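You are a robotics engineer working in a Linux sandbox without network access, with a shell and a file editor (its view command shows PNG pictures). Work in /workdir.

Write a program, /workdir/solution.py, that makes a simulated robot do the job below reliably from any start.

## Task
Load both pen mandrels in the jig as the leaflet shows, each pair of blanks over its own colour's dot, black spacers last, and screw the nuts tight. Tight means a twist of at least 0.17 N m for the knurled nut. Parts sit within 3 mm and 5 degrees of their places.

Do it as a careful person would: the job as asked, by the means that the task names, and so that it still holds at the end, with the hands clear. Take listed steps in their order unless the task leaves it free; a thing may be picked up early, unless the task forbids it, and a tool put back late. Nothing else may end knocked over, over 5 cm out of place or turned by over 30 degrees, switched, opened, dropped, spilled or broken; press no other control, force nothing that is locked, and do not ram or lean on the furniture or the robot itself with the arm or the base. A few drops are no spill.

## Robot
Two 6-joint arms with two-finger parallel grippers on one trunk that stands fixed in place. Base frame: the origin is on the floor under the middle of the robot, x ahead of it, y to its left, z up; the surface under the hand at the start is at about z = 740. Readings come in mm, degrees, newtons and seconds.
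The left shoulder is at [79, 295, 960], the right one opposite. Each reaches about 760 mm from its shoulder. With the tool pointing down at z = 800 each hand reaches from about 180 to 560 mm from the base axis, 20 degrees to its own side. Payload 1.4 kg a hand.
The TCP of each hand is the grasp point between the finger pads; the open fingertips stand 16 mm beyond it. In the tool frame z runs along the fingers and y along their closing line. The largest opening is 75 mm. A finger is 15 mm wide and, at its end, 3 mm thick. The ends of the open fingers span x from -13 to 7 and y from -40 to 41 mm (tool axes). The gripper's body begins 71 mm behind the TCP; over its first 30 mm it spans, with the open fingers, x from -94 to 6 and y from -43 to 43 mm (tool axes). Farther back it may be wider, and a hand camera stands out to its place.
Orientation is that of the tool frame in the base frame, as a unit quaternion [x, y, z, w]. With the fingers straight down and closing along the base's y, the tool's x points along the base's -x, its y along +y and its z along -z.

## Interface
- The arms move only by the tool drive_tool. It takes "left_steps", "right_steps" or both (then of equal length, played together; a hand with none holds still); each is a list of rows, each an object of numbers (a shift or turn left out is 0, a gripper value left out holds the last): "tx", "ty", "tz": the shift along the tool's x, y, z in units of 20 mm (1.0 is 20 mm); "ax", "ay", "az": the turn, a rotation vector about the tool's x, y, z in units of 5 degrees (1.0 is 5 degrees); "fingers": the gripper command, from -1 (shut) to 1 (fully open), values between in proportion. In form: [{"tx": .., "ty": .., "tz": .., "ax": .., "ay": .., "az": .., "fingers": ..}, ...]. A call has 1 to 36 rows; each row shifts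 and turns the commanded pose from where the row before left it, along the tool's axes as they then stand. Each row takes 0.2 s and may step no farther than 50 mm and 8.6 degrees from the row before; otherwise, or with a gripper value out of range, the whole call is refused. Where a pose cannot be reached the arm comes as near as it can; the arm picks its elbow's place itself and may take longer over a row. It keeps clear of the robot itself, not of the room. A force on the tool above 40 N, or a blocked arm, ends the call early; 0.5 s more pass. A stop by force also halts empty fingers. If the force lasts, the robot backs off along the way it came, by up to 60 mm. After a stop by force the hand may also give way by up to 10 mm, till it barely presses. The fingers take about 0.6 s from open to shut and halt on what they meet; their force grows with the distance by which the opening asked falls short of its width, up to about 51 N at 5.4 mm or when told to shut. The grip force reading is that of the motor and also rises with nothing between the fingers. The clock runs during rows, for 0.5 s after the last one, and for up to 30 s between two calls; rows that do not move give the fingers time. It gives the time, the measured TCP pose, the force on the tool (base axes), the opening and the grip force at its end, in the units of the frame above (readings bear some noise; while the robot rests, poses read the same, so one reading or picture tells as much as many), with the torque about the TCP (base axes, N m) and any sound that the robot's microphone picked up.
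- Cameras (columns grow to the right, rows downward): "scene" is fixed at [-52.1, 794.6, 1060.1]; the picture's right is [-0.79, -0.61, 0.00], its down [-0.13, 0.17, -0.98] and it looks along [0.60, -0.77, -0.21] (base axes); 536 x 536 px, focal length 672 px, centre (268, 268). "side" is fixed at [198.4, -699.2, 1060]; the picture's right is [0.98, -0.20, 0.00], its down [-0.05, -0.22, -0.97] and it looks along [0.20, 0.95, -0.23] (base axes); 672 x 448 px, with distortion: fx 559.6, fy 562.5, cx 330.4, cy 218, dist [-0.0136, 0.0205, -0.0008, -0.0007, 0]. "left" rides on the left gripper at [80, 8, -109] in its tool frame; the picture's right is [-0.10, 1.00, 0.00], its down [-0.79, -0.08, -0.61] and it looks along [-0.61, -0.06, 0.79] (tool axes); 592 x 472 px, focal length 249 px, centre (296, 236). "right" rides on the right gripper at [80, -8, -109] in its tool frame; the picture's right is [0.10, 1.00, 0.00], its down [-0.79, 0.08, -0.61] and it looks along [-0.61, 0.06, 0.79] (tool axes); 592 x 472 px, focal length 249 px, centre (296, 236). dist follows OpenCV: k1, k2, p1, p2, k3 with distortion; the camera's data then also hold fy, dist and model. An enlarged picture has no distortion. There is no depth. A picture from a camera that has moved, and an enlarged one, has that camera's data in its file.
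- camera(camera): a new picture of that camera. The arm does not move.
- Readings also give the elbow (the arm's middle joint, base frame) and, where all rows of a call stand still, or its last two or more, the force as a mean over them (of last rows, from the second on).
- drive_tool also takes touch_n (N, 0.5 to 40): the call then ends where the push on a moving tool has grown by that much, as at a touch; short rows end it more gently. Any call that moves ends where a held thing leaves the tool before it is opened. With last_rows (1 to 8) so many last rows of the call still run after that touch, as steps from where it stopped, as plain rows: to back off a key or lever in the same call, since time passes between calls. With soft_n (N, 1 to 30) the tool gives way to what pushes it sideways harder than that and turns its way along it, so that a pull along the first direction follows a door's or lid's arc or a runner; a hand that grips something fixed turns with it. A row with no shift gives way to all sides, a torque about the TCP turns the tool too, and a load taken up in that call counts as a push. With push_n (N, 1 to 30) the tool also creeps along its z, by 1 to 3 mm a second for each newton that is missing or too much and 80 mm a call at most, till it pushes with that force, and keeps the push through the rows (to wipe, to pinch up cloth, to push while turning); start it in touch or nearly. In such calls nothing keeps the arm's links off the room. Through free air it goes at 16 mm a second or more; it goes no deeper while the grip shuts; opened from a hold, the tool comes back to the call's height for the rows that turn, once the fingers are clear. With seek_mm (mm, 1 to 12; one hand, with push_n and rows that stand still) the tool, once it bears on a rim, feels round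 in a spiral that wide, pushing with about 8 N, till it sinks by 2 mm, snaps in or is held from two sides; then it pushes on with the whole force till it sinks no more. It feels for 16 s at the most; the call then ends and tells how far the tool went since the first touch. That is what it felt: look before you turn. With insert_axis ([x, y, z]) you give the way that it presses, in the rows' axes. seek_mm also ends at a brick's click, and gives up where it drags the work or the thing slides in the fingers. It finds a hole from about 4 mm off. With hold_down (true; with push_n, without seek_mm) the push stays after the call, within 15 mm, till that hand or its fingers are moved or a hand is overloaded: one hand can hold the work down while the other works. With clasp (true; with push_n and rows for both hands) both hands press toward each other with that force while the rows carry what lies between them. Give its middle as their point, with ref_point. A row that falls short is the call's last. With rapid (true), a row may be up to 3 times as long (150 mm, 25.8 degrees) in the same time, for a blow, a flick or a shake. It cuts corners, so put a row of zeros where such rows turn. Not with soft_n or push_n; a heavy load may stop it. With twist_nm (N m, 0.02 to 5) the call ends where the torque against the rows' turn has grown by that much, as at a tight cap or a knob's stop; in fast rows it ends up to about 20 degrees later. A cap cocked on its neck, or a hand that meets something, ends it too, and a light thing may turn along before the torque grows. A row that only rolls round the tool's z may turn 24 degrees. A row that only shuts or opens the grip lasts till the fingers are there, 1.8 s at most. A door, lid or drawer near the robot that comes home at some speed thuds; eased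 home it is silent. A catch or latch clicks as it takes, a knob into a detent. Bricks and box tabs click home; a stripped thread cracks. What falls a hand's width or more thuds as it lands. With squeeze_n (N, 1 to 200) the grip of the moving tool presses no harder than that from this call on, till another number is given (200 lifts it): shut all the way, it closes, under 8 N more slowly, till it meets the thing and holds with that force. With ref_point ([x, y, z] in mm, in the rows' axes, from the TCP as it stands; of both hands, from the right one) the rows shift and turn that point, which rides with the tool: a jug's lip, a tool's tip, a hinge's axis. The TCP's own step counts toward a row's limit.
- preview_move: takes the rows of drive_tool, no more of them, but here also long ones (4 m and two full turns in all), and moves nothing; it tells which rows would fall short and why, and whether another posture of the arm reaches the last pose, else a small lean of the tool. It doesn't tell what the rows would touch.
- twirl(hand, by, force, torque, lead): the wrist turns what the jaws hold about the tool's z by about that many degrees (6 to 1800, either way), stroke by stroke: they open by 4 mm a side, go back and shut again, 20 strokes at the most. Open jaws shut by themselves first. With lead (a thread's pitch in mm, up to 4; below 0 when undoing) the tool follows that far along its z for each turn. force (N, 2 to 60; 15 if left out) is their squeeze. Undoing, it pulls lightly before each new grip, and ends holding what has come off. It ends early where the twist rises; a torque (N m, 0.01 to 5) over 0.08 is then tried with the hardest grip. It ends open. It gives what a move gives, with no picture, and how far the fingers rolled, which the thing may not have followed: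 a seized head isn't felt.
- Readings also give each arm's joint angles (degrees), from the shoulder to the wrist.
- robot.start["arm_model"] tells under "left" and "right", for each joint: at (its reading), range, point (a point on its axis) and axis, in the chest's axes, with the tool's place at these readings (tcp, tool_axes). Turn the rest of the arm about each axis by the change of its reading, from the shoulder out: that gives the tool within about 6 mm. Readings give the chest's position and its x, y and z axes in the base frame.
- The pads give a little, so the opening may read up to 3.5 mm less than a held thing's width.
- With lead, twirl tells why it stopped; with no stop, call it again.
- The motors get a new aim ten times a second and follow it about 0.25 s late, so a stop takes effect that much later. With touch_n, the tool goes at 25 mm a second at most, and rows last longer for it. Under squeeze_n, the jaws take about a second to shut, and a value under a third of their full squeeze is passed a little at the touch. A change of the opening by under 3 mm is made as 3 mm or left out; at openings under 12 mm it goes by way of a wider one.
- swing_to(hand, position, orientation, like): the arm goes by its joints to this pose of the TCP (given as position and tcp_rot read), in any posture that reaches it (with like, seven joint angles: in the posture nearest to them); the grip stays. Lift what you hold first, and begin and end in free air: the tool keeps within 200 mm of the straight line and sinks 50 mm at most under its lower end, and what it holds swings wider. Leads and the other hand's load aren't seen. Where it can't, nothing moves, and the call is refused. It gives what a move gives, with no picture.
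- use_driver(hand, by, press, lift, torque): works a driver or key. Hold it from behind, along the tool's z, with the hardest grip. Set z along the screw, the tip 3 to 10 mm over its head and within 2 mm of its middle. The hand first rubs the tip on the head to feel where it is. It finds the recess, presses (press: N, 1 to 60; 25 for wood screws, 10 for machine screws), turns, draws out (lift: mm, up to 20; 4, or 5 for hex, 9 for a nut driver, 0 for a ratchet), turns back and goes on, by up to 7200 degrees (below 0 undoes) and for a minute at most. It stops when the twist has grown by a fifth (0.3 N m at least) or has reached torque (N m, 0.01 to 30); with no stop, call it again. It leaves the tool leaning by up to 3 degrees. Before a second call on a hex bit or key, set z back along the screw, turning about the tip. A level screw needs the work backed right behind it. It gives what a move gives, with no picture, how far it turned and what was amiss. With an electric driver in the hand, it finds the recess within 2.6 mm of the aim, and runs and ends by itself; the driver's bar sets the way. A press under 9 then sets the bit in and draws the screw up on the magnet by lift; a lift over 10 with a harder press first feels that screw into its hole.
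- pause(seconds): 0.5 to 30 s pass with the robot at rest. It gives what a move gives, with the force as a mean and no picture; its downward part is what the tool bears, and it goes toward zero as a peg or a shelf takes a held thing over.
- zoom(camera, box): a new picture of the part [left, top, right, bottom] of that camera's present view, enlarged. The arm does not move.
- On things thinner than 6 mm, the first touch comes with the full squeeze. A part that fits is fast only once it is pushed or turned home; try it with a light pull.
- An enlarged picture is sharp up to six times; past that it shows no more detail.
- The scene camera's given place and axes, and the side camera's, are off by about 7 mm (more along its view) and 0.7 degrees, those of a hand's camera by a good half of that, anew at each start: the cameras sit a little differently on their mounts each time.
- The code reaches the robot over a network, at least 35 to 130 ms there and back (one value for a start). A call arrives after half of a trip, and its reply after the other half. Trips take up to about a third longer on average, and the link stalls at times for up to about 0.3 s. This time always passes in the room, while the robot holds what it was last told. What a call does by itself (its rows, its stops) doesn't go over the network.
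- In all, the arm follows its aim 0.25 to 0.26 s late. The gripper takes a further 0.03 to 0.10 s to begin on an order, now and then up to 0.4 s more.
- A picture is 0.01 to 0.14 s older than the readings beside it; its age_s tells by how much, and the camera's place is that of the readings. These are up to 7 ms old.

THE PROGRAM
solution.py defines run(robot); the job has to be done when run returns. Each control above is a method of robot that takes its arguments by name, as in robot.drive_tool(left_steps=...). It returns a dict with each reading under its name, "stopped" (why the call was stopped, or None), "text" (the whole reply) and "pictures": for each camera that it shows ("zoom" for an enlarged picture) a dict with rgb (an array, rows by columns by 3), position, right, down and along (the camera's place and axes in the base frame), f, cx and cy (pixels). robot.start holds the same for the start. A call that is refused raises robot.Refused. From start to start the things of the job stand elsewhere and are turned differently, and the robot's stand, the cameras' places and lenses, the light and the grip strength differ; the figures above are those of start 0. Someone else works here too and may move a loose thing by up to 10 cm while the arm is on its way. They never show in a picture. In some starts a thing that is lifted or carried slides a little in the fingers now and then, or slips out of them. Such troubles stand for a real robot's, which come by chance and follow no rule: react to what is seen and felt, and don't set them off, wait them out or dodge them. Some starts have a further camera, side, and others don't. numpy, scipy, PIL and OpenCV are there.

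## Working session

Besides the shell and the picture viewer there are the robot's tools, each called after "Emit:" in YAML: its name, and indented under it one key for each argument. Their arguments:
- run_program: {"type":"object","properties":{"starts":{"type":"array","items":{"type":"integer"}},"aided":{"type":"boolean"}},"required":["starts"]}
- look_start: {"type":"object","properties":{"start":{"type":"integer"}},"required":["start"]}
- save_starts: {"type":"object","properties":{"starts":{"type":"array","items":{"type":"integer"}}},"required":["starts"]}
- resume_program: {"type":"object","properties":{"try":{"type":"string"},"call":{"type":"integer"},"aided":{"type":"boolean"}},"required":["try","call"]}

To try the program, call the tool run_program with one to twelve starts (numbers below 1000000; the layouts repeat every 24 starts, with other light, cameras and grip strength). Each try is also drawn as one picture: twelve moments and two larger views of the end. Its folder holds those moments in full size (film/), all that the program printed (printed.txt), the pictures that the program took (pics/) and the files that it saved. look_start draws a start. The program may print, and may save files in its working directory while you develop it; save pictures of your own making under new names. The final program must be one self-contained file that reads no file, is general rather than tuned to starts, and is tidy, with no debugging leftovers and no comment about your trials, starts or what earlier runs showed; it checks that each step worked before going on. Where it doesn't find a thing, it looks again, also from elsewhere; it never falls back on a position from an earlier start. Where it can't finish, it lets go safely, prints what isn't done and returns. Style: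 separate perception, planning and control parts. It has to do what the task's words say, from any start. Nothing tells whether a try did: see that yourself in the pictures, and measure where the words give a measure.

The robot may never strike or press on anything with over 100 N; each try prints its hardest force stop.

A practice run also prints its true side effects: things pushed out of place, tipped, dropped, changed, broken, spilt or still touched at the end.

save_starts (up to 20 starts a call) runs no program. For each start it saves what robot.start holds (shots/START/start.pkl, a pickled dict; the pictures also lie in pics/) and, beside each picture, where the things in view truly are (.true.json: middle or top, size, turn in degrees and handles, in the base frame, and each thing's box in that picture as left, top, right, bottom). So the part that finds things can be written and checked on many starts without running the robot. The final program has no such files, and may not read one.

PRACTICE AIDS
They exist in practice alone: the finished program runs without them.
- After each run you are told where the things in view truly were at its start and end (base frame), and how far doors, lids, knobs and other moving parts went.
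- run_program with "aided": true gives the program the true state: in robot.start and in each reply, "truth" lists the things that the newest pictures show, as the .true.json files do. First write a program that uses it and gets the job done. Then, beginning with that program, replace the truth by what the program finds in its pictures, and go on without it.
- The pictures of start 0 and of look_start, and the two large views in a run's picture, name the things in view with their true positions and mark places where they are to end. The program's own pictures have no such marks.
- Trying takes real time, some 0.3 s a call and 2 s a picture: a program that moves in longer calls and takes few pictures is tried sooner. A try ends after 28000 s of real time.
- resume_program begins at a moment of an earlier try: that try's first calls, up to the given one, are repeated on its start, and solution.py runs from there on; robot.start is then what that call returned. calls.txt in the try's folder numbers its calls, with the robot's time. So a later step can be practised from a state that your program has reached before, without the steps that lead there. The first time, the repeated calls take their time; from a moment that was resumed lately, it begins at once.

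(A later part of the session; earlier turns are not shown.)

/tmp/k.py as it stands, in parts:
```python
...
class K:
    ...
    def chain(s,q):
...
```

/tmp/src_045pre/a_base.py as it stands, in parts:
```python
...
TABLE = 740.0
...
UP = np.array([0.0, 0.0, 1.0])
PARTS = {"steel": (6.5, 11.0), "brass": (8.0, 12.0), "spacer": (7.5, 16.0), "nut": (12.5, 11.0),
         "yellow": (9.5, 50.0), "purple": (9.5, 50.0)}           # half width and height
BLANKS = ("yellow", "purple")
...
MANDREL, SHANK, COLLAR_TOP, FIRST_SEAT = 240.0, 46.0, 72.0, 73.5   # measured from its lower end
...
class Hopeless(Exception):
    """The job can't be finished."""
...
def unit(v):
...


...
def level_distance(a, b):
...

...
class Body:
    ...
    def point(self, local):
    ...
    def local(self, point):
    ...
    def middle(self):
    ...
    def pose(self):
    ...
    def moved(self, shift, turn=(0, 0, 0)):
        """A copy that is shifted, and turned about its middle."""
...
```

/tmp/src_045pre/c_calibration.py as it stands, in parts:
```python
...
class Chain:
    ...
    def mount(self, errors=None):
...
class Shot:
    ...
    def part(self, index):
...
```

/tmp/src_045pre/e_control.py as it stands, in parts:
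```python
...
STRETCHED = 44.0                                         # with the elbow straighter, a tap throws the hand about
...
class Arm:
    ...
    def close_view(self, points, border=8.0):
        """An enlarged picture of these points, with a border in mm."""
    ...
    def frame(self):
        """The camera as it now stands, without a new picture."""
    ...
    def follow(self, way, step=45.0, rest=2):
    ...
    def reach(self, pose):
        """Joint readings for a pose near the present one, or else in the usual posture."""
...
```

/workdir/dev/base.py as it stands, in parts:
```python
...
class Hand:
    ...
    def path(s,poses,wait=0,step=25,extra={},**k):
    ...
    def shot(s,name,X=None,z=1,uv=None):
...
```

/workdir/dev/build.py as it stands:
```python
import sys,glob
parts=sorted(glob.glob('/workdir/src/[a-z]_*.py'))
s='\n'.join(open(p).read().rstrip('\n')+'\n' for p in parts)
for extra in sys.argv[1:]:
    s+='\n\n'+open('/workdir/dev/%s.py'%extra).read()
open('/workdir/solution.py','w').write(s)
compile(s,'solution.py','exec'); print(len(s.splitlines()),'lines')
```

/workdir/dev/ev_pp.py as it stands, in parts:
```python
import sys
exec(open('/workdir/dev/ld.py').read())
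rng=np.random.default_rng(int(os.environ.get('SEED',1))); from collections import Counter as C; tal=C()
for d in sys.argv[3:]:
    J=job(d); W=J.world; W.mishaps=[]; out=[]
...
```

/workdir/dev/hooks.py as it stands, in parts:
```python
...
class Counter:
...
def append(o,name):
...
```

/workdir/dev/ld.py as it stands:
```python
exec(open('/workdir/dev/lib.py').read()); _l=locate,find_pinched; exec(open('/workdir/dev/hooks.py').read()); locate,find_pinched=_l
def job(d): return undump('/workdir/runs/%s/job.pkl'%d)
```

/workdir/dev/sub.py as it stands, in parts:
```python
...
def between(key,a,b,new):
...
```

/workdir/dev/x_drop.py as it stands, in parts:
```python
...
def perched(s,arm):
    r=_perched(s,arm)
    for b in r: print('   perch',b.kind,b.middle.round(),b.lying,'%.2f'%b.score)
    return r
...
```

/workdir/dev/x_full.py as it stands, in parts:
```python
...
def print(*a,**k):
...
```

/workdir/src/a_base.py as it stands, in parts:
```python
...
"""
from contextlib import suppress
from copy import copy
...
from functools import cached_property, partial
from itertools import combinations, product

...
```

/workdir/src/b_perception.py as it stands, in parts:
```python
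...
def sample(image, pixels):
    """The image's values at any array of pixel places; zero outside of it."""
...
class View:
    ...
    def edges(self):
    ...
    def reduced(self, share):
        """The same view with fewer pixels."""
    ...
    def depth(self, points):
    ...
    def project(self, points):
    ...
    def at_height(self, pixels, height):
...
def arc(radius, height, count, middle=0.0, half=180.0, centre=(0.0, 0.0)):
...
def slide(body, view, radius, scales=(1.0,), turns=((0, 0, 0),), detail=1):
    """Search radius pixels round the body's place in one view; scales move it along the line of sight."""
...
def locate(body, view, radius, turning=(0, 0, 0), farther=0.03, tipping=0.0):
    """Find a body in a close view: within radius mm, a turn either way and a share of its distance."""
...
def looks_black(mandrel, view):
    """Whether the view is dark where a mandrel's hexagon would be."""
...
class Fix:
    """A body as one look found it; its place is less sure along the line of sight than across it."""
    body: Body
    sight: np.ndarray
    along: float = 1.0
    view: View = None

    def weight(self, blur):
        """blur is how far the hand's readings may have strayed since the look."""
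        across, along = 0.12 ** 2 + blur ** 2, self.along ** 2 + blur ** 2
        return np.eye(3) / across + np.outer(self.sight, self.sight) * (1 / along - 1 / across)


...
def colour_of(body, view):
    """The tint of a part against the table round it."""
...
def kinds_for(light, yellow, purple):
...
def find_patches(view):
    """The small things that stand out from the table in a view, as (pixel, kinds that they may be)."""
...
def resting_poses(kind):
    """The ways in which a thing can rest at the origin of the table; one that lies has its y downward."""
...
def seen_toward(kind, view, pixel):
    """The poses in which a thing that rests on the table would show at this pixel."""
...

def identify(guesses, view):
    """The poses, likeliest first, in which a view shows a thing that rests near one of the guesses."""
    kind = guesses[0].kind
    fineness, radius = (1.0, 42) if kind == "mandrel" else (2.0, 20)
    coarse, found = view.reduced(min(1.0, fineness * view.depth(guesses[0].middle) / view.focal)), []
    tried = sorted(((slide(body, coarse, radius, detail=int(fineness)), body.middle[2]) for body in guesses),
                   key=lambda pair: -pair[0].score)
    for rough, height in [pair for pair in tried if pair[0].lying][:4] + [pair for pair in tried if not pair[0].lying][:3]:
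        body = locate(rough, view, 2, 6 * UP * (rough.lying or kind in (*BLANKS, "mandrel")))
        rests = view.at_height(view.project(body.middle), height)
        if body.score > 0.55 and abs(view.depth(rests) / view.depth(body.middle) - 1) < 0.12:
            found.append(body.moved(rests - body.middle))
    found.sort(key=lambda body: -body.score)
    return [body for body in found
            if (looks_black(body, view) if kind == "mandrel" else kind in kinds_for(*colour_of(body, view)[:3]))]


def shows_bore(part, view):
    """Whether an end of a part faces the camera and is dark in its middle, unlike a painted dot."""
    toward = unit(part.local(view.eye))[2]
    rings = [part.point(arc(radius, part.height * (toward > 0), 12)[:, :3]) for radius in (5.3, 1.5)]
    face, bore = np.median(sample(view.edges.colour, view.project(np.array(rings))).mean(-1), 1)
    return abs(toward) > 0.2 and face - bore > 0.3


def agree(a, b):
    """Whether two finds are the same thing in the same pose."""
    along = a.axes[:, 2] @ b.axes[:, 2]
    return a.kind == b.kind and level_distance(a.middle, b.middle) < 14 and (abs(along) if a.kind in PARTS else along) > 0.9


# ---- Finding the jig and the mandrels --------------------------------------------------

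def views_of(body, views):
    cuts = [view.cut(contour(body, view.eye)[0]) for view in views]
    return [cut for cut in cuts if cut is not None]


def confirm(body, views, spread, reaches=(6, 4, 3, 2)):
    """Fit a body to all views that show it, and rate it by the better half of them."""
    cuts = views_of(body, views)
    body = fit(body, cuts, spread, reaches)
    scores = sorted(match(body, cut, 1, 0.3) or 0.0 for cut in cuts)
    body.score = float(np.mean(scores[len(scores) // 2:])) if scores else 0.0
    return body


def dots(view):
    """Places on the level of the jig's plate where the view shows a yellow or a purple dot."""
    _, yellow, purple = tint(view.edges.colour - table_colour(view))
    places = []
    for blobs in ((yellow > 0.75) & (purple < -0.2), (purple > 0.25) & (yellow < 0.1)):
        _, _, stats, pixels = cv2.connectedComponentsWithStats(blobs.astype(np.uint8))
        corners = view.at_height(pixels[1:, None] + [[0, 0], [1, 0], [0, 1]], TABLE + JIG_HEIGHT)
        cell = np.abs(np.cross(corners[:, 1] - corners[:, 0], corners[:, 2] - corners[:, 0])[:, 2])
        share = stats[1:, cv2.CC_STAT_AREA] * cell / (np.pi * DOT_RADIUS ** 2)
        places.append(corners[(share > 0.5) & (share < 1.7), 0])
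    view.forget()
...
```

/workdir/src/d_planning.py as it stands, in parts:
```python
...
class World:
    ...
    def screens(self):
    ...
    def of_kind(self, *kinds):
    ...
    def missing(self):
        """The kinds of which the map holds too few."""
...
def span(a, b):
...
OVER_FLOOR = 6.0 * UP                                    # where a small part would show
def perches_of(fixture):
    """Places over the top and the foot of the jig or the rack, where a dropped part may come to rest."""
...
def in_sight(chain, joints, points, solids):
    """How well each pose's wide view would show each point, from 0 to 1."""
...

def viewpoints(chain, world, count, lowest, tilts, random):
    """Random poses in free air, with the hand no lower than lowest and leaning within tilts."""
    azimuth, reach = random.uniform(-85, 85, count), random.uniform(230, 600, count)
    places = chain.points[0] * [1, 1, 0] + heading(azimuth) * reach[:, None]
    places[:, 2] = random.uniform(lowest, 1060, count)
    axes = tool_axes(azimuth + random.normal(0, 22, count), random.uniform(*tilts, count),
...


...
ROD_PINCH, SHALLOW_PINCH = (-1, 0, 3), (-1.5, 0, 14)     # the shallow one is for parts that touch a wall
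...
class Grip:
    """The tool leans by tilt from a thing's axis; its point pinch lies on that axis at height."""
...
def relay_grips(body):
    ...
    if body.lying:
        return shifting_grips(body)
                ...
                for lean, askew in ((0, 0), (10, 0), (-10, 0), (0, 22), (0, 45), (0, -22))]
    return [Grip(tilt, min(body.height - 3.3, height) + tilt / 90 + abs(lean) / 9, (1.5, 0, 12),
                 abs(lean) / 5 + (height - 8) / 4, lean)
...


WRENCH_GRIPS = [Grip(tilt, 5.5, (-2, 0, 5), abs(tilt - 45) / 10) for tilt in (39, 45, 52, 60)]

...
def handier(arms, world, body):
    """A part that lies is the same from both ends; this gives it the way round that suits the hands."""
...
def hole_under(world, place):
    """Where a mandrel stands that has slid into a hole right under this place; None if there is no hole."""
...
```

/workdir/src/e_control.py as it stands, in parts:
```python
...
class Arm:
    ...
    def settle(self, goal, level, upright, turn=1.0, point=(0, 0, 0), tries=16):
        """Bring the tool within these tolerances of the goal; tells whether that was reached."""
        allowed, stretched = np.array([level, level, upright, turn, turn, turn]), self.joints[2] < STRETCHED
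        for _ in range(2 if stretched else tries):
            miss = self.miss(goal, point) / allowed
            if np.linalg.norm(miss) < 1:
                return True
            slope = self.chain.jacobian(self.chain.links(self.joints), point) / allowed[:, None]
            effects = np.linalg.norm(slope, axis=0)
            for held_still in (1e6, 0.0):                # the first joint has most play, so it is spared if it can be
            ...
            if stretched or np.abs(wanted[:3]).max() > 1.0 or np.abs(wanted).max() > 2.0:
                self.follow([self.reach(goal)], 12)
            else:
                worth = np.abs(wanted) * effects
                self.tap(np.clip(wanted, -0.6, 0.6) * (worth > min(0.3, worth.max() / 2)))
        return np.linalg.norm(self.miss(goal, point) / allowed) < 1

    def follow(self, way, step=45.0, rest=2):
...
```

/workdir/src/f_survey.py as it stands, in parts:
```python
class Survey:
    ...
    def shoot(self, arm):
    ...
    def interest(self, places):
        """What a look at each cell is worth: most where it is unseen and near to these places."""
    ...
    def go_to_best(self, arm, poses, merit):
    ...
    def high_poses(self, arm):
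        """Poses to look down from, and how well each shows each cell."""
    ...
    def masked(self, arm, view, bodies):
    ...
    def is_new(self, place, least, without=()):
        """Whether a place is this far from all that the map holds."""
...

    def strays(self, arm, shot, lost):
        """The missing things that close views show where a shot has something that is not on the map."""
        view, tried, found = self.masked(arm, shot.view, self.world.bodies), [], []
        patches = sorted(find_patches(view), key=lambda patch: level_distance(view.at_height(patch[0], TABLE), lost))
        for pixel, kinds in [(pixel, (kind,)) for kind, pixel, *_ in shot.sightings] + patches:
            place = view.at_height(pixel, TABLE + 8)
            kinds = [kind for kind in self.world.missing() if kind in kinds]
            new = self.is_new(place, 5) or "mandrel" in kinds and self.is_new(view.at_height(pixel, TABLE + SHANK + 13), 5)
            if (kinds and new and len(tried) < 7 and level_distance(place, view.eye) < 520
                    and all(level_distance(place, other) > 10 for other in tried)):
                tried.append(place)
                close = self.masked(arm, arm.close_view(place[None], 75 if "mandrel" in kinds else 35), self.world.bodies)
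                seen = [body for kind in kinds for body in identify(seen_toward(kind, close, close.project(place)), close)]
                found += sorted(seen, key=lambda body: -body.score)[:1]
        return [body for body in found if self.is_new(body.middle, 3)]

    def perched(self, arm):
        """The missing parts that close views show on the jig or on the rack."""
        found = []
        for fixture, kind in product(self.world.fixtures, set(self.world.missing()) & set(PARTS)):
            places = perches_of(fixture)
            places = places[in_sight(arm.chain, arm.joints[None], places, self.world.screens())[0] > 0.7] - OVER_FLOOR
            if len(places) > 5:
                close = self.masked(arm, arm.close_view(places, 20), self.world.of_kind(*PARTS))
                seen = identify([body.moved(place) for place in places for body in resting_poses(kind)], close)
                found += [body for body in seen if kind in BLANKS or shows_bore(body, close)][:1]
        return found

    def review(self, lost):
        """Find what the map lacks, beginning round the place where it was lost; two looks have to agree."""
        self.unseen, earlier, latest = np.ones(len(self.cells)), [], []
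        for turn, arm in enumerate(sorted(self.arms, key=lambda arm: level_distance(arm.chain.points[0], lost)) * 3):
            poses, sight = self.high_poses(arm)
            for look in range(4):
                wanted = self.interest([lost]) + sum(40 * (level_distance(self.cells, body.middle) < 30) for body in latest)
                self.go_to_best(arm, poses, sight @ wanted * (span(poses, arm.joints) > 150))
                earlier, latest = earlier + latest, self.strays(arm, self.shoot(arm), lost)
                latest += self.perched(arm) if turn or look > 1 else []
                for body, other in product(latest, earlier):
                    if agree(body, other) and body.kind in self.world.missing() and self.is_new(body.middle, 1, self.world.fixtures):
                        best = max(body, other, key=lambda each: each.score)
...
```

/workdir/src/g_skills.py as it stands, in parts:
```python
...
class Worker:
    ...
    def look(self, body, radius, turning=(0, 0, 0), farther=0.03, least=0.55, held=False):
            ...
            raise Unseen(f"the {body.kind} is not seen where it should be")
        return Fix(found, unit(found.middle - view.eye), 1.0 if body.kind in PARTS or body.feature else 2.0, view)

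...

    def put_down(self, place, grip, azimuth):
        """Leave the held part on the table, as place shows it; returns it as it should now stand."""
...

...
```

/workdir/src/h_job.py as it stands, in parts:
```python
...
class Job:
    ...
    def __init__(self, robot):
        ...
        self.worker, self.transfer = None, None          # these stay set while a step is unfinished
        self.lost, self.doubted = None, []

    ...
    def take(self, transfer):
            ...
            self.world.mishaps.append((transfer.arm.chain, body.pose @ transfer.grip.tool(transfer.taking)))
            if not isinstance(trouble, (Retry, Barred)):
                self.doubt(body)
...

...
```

View /tmp/a.png

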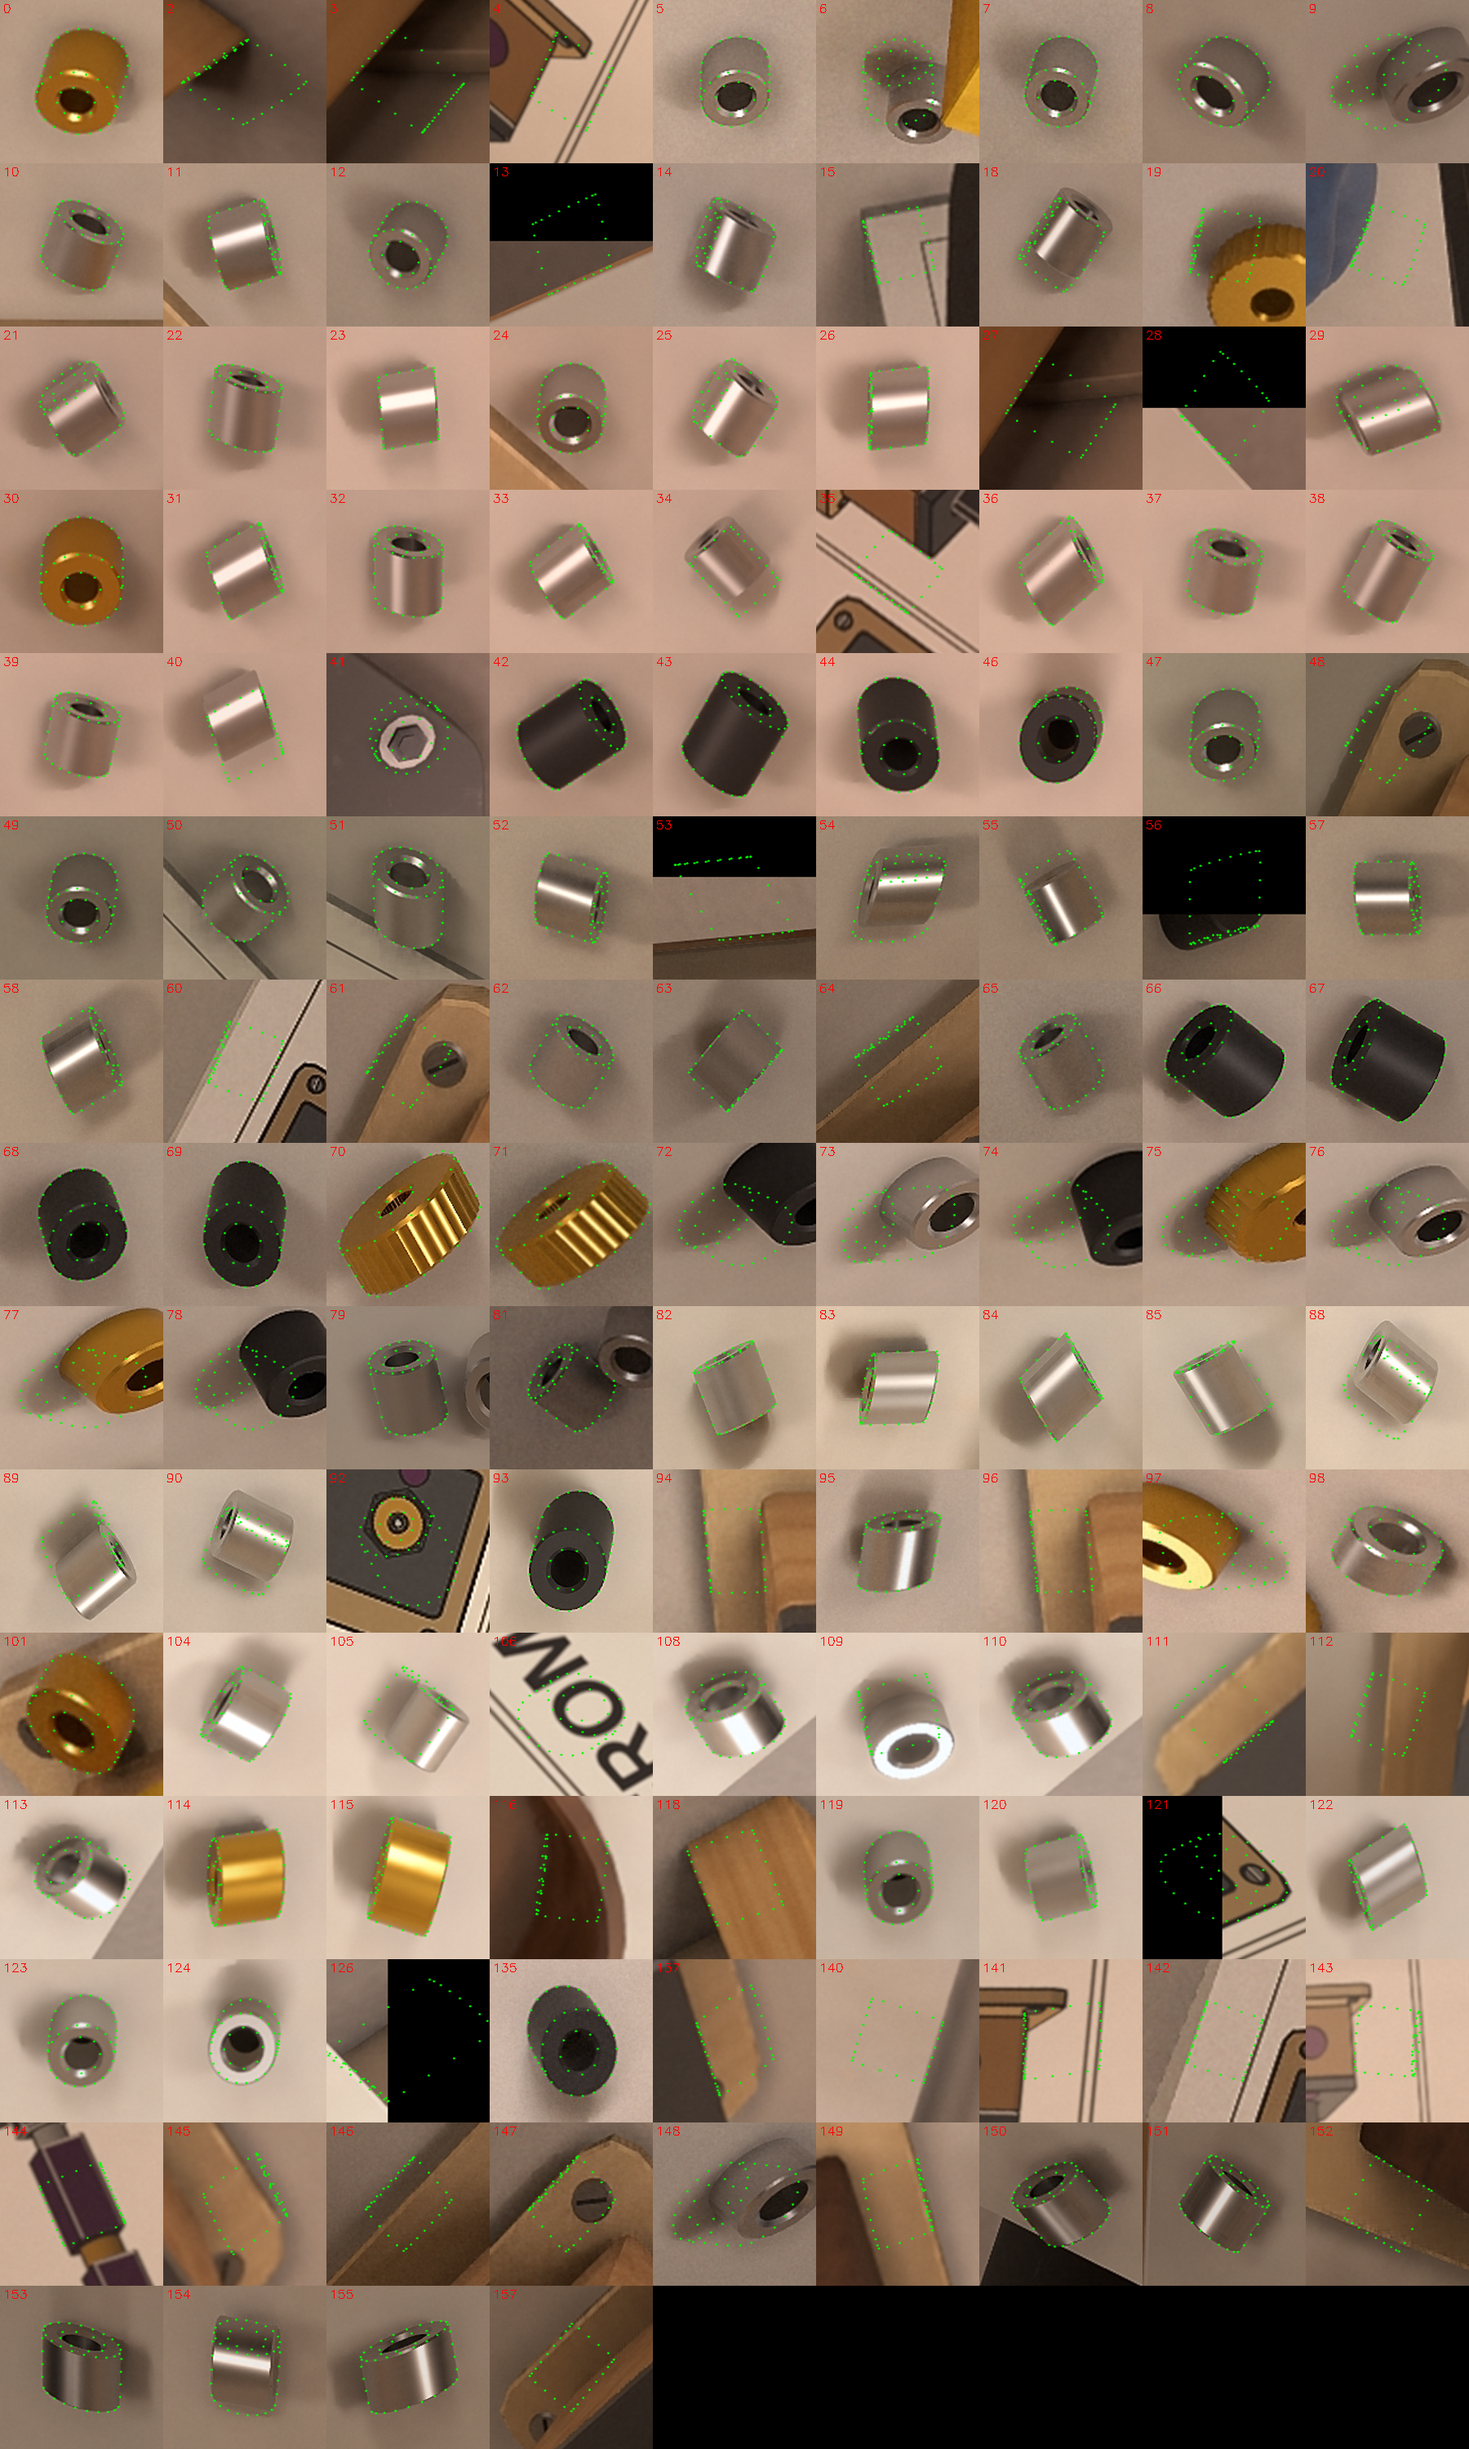

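```bash
cd /workdir; cat > /tmp/ed.py <<'E'
import sys; sys.path.insert(0,'/workdir/dev'); from sub import *
between('b','def identify(guesses, view):','# ---- Finding the jig and the mandrels','''def shows_bore(part, view):
    """Whether an end of a part faces the camera and is dark in its middle."""
    toward = unit(part.local(view.eye))[2]
    rings = [part.point(arc(radius, part.height * (toward > 0), 12)[:, :3]) for radius in (5.3, 1.5)]
    face, bore = np.median(sample(view.edges.colour, view.project(np.array(rings))).mean(-1), 1)
    return abs(toward) > 0.2 and face - bore > 0.3


@dataclass(order=True)
class Find:
    """A thing as a search saw it.  A small part's outline is easily mistaken, so only its bore makes it sure."""
    sure: bool
    score: float
    body: Body = field(compare=False)


def identify(guesses, view):
    """The ways in which a view may show a thing that rests near one of the guesses."""
    kind, finds = guesses[0].kind, []
    large, fineness, radius = kind in (*BLANKS, "mandrel"), *((1.0, 42) if kind == "mandrel" else (2.0, 20))
    coarse = view.reduced(min(1.0, fineness * view.depth(guesses[0].middle) / view.focal))
    tried = sorted(((slide(body, coarse, radius, detail=int(fineness)), body.middle[2]) for body in guesses),
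                   key=lambda pair: -pair[0].score)
    for rough, height in [pair for pair in tried if pair[0].lying][:4] + [pair for pair in tried if not pair[0].lying][:3]:
        body = locate(rough, view, 2, 6 * UP * (rough.lying or large))
        rests = view.at_height(view.project(body.middle), height)
        if (body.score > 0.55 and abs(view.depth(rests) / view.depth(body.middle) - 1) < 0.12
                and (looks_black(body, view) if kind == "mandrel" else kind in kinds_for(*colour_of(body, view)[:3]))):
            finds.append(Find(large or shows_bore(body, view), body.score, body.moved(rests - body.middle)))
    return finds


def agreed(*finds):
    """The thing that two finds show, if they bear each other out; else None."""
    worse, better = sorted(finds)
    a, b = better.body, worse.body
    along = a.axes[:, 2] @ b.axes[:, 2]
    alike = not worse.sure or (abs(along) if a.kind in PARTS else along) > 0.9
    if better.sure and alike and a.kind == b.kind and level_distance(a.middle, b.middle) < 14:
        return a.moved((b.middle - a.middle) * [0.5, 0.5, 0.5 * worse.sure])
    return None


''')
sub('b','''    large, fineness, radius = kind in (*BLANKS, "mandrel"), *((1.0, 42) if kind == "mandrel" else (2.0, 20))
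''','''    large = kind in (*BLANKS, "mandrel")
    fineness, radius = (1.0, 42) if kind == "mandrel" else (2.0, 20)
''')
between('f','    def strays(self',None,'''    def strays(self, arm, shot, lost):
        """The missing things that close views show where a shot has something that is not on the map."""
        view, tried, finds = self.masked(arm, shot.view, self.world.bodies), [], []
        patches = sorted(find_patches(view), key=lambda patch: level_distance(view.at_height(patch[0], TABLE), lost))
        for pixel, kinds in [(pixel, (kind,)) for kind, pixel, *_ in shot.sightings] + patches:
            place = view.at_height(pixel, TABLE + 8)
            kinds = [kind for kind in self.world.missing() if kind in kinds]
            new = self.is_new(place, 5) or "mandrel" in kinds and self.is_new(view.at_height(pixel, TABLE + SHANK + 13), 5)
            if (kinds and new and len(tried) < 7 and level_distance(place, view.eye) < 520
                    and all(level_distance(place, other) > 10 for other in tried)):
                tried.append(place)
                close = self.masked(arm, arm.close_view(place[None], 75 if "mandrel" in kinds else 35), self.world.bodies)
                finds += sorted(find for kind in kinds
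                                for find in identify(seen_toward(kind, close, close.project(place)), close))[-1:]
        return [find for find in finds if self.is_new(find.body.middle, 3)]

    def perched(self, arm):
        """The missing parts that close views surely show on the jig or on the rack."""
        finds = []
        for fixture, kind in product(self.world.fixtures, set(self.world.missing()) & set(PARTS)):
            places = perches_of(fixture)
            places = places[in_sight(arm.chain, arm.joints[None], places, self.world.screens())[0] > 0.7] - OVER_FLOOR
            if len(places) > 5:
                close = self.masked(arm, arm.close_view(places, 20), self.world.of_kind(*PARTS))
                finds += sorted(identify([body.moved(place) for place in places for body in resting_poses(kind)], close))[-1:]
        return [find for find in finds if find.sure]

    def review(self, lost):
        """Find what the map lacks, beginning round the place where it was lost; two looks have to agree."""
        self.unseen, earlier, latest = np.ones(len(self.cells)), [], []
        for turn, arm in enumerate(sorted(self.arms, key=lambda arm: level_distance(arm.chain.points[0], lost)) * 4):
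            poses, sight = self.high_poses(arm)
            for look in range(4):
                merit = sight @ self.interest([lost]) + sum(
                    300 * from_a_corner(arm.chain, poses, find.body, self.world.screens()) for find in latest)
                self.go_to_best(arm, poses, merit * (span(poses, arm.joints) > 150))
                earlier, latest = earlier + latest, self.strays(arm, self.shoot(arm), lost)
                latest += self.perched(arm) if turn or look > 1 else []
                for body in filter(None, starmap(agreed, product(latest, earlier))):
                    if body.kind in self.world.missing() and self.is_new(body.middle, 1, self.world.fixtures):
                        self.world.bodies.append(handier(self.arms, self.world, body))
                if not self.world.missing():
                    return
        raise Hopeless(f"a thing is not found again ({', '.join(self.world.missing())})")
''')
sub('a','from itertools import combinations, product','from itertools import combinations, product, starmap')
sub('d','def viewpoints(chain','''def from_a_corner(chain, joints, body, solids):
    """How well each pose would show a body from all of its three axes at once."""
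    eyes = (chain.pose(joints) @ chain.mount())[:, :3, 3]
    return in_sight(chain, joints, body.middle[None], solids)[:, 0] * np.abs(unit(body.local(eyes))).min(1)


def viewpoints(chain''')
# Fix.view unused
sub('b','''    along: float = 1.0
    view: View = None
''','''    along: float = 1.0
''')
sub('g','1.0 if body.kind in PARTS or body.feature else 2.0, view)','1.0 if body.kind in PARTS or body.feature else 2.0)')
# settle: give up when blocked
sub('e','''        allowed, stretched = np.array([level, level, upright, turn, turn, turn]), self.joints[2] < STRETCHED
        for _ in range(2 if stretched else tries):
            miss = self.miss(goal, point) / allowed
            if np.linalg.norm(miss) < 1:
                return True
''','''        allowed, stretched = np.array([level, level, upright, turn, turn, turn]), self.joints[2] < STRETCHED
        long_moves = 0
        for _ in range(tries):
            miss = self.miss(goal, point) / allowed
            if np.linalg.norm(miss) < 1 or long_moves > 3 - 2 * stretched:
                return
''')
sub('e','''                self.follow([self.reach(goal)], 12)
''','''                self.follow([self.reach(goal)], 12)
                long_moves += 1
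''')
sub('e','''        return np.linalg.norm(self.miss(goal, point) / allowed) < 1
''','')
sub('e','"""Bring the tool within these tolerances of the goal; tells whether that was reached."""','"""Bring the tool within these tolerances of the goal, or as near as it will go."""')
# doubt
between('h','            if not isinstance(trouble, (Retry, Barred)):','    def put_down','''            self.doubt(body, isinstance(trouble, (Retry, Barred)))
            raise

    def doubt(self, body, mildly):
        """A thing that may not be where the map has it is taken off the map, to be searched for."""
        in_hole = hole_under(self.world, body.at) is not None
        self.doubts[body] += 1 / 3 * (not mildly) if in_hole else 1 / 2 if mildly else 1
        if body in self.world.bodies and self.doubts[body] >= 1:
            self.world.bodies.remove(body)

''')
sub('h','self.lost, self.doubted = None, []','self.lost, self.doubts = None, Counter()')
sub('a','from contextlib import suppress','from collections import Counter\nfrom contextlib import suppress')
sub('dev/x_drop.py',"for b in r: print(","for b in [f.body for f in r]: print(")
E
python3 /tmp/ed.py; grep -n "settle(" src/*.py | grep -E "if |= " ; grep -n "Counter" dev/*.py | head
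```

```text
dev/ev_pp.py:3:rng=np.random.default_rng(int(os.environ.get('SEED',1))); from collections import Counter as C; tal=C()
dev/ev_tip2.py:2:from collections import Counter as Cn
dev/hooks.py:4:class Counter:
dev/hooks.py:20:        if type(o).__name__=='Counter': return 'robot'
dev/hooks.py:73:    robot=Counter(robot); return robot,undump('/workdir/runs/'+path,robot)
dev/x_full.py:28:    robot=Counter(robot); J=[]; init=Job.__init__; t=time.time()
dev/x_pulse.py:2:    robot=Counter(robot); W=World(); arms=[Arm(robot,s,W) for s in ('left','right')]; rng=np.random.default_rng(0); log=[]
dev/x_settle.py:2:    robot=Counter(robot); W=World(); arms=[Arm(robot,s,W) for s in ('left','right')]; S=Survey(arms,W); S.run(); dump(S,'survey.pkl'); print('survey calls',robot.n)
dev/x_survey.py:2:    robot=Counter(robot); world=World(); arms=[Arm(robot,s,world) for s in ('left','right')]; S=Survey(arms,world); t=time.process_time()
dev/x_sync.py:2:    robot=Counter(robot); W=World(); arms=[Arm(robot,s,W) for s in ('left','right')]
```

```bash
cd /workdir; cat > /tmp/ed.py <<'E'
import sys; sys.path.insert(0,'/workdir/dev'); from sub import *
between('h','    def doubt(self','    def put_down','''    def doubt(self, body, mildly):
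        """A thing that was not taken as planned is searched for anew, sooner or later."""
        in_hole = hole_under(self.world, body.at) is not None
        if not (in_hole and mildly):
            self.doubted.append(body)
        if body in self.world.bodies and self.doubted.count(body) > (2 if in_hole else 1 if mildly else 0):
            self.world.bodies.remove(body)

''')
sub('h','self.lost, self.doubts = None, Counter()','self.lost, self.doubted = None, []')
sub('a','from collections import Counter\n','')
between('d','''    return [Grip(tilt, min(body.height - 3.3''','WRENCH_GRIPS =','''    usual = [Grip(tilt, min(body.height - 3.3, height) + tilt / 90 + abs(lean) / 9, (1.5, 0, 12),
                  abs(lean) / 5 + (height - 8) / 4, lean)
             for tilt in tilts for lean in (0, 10, -10, 20, -20) for height in (8, 14)[:1 + (body.kind == "spacer")]]
    return (usual + [Grip(tilt, 8.2, SHALLOW_PINCH, 4) for tilt in (43, 48)]
            + [Grip(tilt, 8.2, (1.5, 0, 12), tilt / 15) for tilt in (56, 64) if body.at[2] > TABLE + 40])


''')
E
python3 /tmp/ed.py; cat dev/lib.py; cat dev/dry.py dev/dryall.sh; cat dev/ev_pp.py
```

```text
import glob,pickle,json,sys,time,os
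from PIL import Image
for p in sorted(glob.glob('/workdir/src/[a-z]_*.py')): exec(compile(open(p).read(),p,'exec'))
np.set_printoptions(precision=2,suppress=True,linewidth=200)
def start(i): return pickle.load(open('/workdir/shots/%d/start.pkl'%i,'rb'))
def kind_of(n): return next((k for k in PARTS if k in n),'mandrel')
def things(i):
    th={}
    for f in glob.glob('/workdir/shots/%d/pics/*.true.json'%i):
        for t in json.load(open(f))['things']: th[(t['name'],tuple(t['centre']))]=t
    return list(th.values())
def load(f):
    c=pickle.load(open(f+'.pkl','rb')); c['rgb']=np.array(Image.open(f+'.png')); return c
def draw(view,pts,col=(0,255,0),img=None,k=1):
    img=cv2.resize(view.rgb,None,fx=k,fy=k,interpolation=cv2.INTER_CUBIC) if img is None else img
    for u in (view.project(pts)+.5)*k-.5:
        if np.abs(u).max()<1e4: cv2.circle(img,tuple(np.round(u*8).astype(int)),6,col,-1,cv2.LINE_AA,3)
    return img
"""kinematic dry run of the whole job"""
exec(open('/workdir/dev/ev_plan.py').read().split("if __name__")[0])
import traceback
_print=print
def print(*a,**k):
    if not str(a[0]).startswith('  '): _print('    ',*a,**k)
MIN=[]
def glide(s,way,rest=2,**o):
    way=np.array(way); 
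    if not o.get('twist_nm') is None:
        s.turns+=abs(difference(s.chain.pose(way[-1]),s.pose)[5])
    s.joints=way[-1]+RNG.normal(0,.08,6); s.t+=.2*(len(way)+rest)+.6; s.n+=1
    if o.get('twist_nm') and s.turns>2100: s.turns=0; raise Stopped('twist')
def tap(s,w): s.joints=s.joints+w; s.t+=1.4; s.n+=1
def aopen(s,gap=75): s.load=None; s._gap=gap; s.n+=1; s.t+=1
def ashut(s,f): s._gap=s.width; s.n+=1; s.t+=1.5
Arm.glide,Arm.tap,Arm.open,Arm.shut,Arm.resync=glide,tap,aopen,ashut,lambda s:None
Arm.gap=property(lambda s:s._gap); Arm._gap=75; Arm.t=Arm.n=Arm.turns=0; Arm.width=25
_close=Worker.close_on
def close_on(s,b,g): s.arm.width=width_of(b); _close(s,b,g)
def look(s,body,*a,**k):
    s.arm.n+=1; p=contour(body,s.arm.frame.eye)[0]
    if s.arm.frame.shows(p).mean()<.6: print('out of view',body.kind,body.pivot,'%.2f'%s.arm.frame.shows(p).mean(),traceback.extract_stack()[-2].name)
    return Fix(replace(body,score=.9),unit(body.middle-s.arm.frame.eye),1.0,None)
def fhm(s,sunk):
    s.arm.n+=1; return Fix(replace(s.arm.held,score=.9),unit(s.arm.held.middle-s.arm.frame.eye))
Worker.find_held_mandrel=fhm
Worker.close_on,Worker.look,Worker.wrench=close_on,look,lambda s,*a:.3
def srun(s):
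    for a in s.arms: a.rise()
def review(s,*a): raise SystemExit('review')
Survey.run=srun
def step(s):
  try: _step(s)
  except Trouble:
    print(''.join(l for l in traceback.format_exc().splitlines(True) if ' in ' in l and 'File' in l)[-420:].replace('  File "/workdir/src/','').replace('\n',' ')); s.bad=True
    raise
_step=Job.step; Job.step=step; Survey.review=lambda s,*a:None
if __name__=='__main__':
  for st in map(int,sys.argv[1:]) if sys.argv[1:] else range(24):
    RNG=np.random.default_rng(st); t=time.time(); J=Job(Fake(start(st))); W=world_of(st); J.world.__dict__.update(W.__dict__); J.MOST_SETBACKS=3
    try: J.work(); J.finish()
    except Hopeless as e: print('FAILED',e)
    _print(st,[len(s.bodies) for s in J.world.stacks],[s.tight for s in J.world.stacks],'calls',sum(a.n for a in J.arms),'t %.0f'%sum(a.t for a in J.arms),'%.0fs'%(time.time()-t),flush=True)
#!/bin/bash
cd /workdir; (timeout 570 python3 dev/dry.py 0 1 2 3 4 5 6 7 8 9 10 11 > /tmp/d1.txt 2>&1 & timeout 570 python3 dev/dry.py 12 13 14 15 16 17 18 19 20 21 22 23 > /tmp/d2.txt 2>&1; wait); cat /tmp/d1.txt /tmp/d2.txt | sed 's/\[8, 8\] \[True, True\]/ok/' | cut -c1-250 | awk '/ ok /{printf "%s(%s) ",$1,$6;next}{print}'
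import sys
exec(open('/workdir/dev/ld.py').read())
rng=np.random.default_rng(int(os.environ.get('SEED',1))); from collections import Counter as C; tal=C()
for d in sys.argv[3:]:
    J=job(d); W=J.world; W.mishaps=[]; out=[]
    kind=sys.argv[1]; r,h=PARTS[kind]
    for t in range(3000):
        where=['top','near','end','far','table'][len(out)%5]
        u,v={'top':(rng.uniform(-30,30),rng.uniform(-82,82)),'near':(-rng.uniform(36,46),rng.uniform(-95,95)),'far':(rng.uniform(36,46),rng.uniform(-95,95)),
             'end':(rng.uniform(-44,44),rng.choice([1,-1])*rng.uniform(88,98)),'table':(-rng.uniform(50,68),rng.uniform(-100,100))}[where]
        z={'top':67,'table':0}.get(where,8); P=resting_poses(kind)
        b=(P[0].moved(0.,rng.uniform(0,360)*UP) if sys.argv[2]=='L' else P[-1]).moved(W.jig.point([u,v,z]))
        pts=b.point(np.outer(np.linspace(0,1,5)*(h-2*min(r,h/2))+min(r,h/2),UP))
        if distances(pts+(r+1)*UP*(not b.lying)*0,[s for x in W.bodies for s in solids_of(x,2)]).min()<min(r,h/2)+(0 if where!='top' else 0): continue
        b=handier(J.arms,W,b); W2=W.changed([],[b]); t0=time.time()
        T=bring_out(J.arms,W2,[b],W2.stacks[:1])
        tal[where,T is not None]+=1
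        out.append('%s(%d,%d):%s'%(where,u,v,T and ('%s%d/%.0f'%(T.arm.side[0],T.grip.tilt,T.cost)+('L' if T.goal is not None and T.goal.lying else '') if T.body is b else 'other')))
        if len(out)>=10: break
    print(d,[len(s.bodies) for s in W.stacks],' '.join(out),flush=True)
print(sorted(tal.items()))
```

```bash
cd /workdir; cat dev/ev_plan.py | head -30; python3 - <<'E'
import sys; sys.path.insert(0,'/workdir/dev'); from sub import *
sub('dev/dry.py',',1.0,None)',',1.0)')
sub('dev/dry.py',"s.arm.n+=1; return Fix(replace(s.arm.held,score=.9),unit(s.arm.held.middle-s.arm.frame.eye))","s.arm.n+=1; return replace(s.arm.held,score=.9)")
sub('dev/dry.py',"def srun(s):","""_outl=outlooks
def outlooks(arm,world,tool,place):
    r=_outl(arm,world,tool,place)
    if len(r)<2: print('outlooks',len(r))
    return r
def srun(s):""")
E
time python3 dev/dry.py 1
```

```text
exec(open('/workdir/dev/lib.py').read())
class Fake:
    def __init__(s,st): s.start=st
def world_of(st):
    W=World(); T=things(st); M=[t for t in T if 'mandrel' in t['name']]; ax=yawed(M[0]['yaw']+90.); c=np.mean([t['centre'] for t in M],0)*[1,1,0]+740*UP
    W.clutter=[column(c+[-110,215,0],110)]
    W.jig=Body('jig',c+ax@[-30,-250,0],ax,colours=('yellow','purple')); W.bodies=[W.jig,Body('rack',c,ax)]
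    for t in T:
        k=kind_of(t['name']); W.bodies.append(Body(k,np.r_[t['centre'][:2],751 if k=='mandrel' else 740.],ax if k=='mandrel' else yawed(float(t['yaw']))))
    W.stacks=[Stack(W.jig,s) for s in (1,-1)]; W.mark_spots()
    return W
if __name__=='__main__':
  for st in map(int,sys.argv[1:]) if sys.argv[1:] else range(24):
    W=world_of(st); R=Fake(start(st)); arms=[Arm(R,h,W) for h in ('left','right')]; out=[]; t=time.time()
    for n in range(30):
        if all(s.needs is None for s in W.stacks): break
        T=next_transfer(arms,W)
        if not T: out.append('STUCK '+str([s.needs for s in W.stacks])+str([b.at[:2].round() for s in W.stacks for b in W.loose(s.needs)])); break
        b=T.body; o='%s%s%d%s%s:%.0f'%(b.kind[:2],T.arm.side[0].upper(),T.grip.tilt,'l%d'%T.grip.lean*bool(T.grip.lean),'a%d'%T.grip.askew*bool(T.grip.askew),T.cost)
        if isinstance(T.goal,Body): out.append('[%s>%d,%d]'%(o,*T.goal.at[:2])); W.bodies.remove(b); W.bodies.append(T.goal)
        else: out.append(o+('*' if b.kind in BLANKS and T.leaving%90 else '')); b.at=T.goal.seat(b); b.axes=W.jig.axes; T.goal.bodies.append(b)
    print(st,' '.join(out),'%.0fs'%(time.time()-t))
1 [8, 8] [True, True] calls 577 t 1134 8s
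real	0m8.786s
user	0m8.799s
sys	0m0.176s
```

```bash
cd /workdir; bash dev/dryall.sh
```

```text
0(1045) 1(1134) 2(1117) 3(1162) 4(1070) 5(1190) 6(1201) 7(1121) 8(1192) 9(1195) 10(1190) 11(1117) 12(1133) 13(1143) 14(1308) 15(1121) 16(1095) 17(1142) 18(1140) 19(1232) 20(1120) 21(1202) 22(1095) 23(1166) 
```

```bash
cd /workdir; python3 dev/build.py hooks x_full; cp -r src /tmp/src_045
```

```text
3241 lines
```

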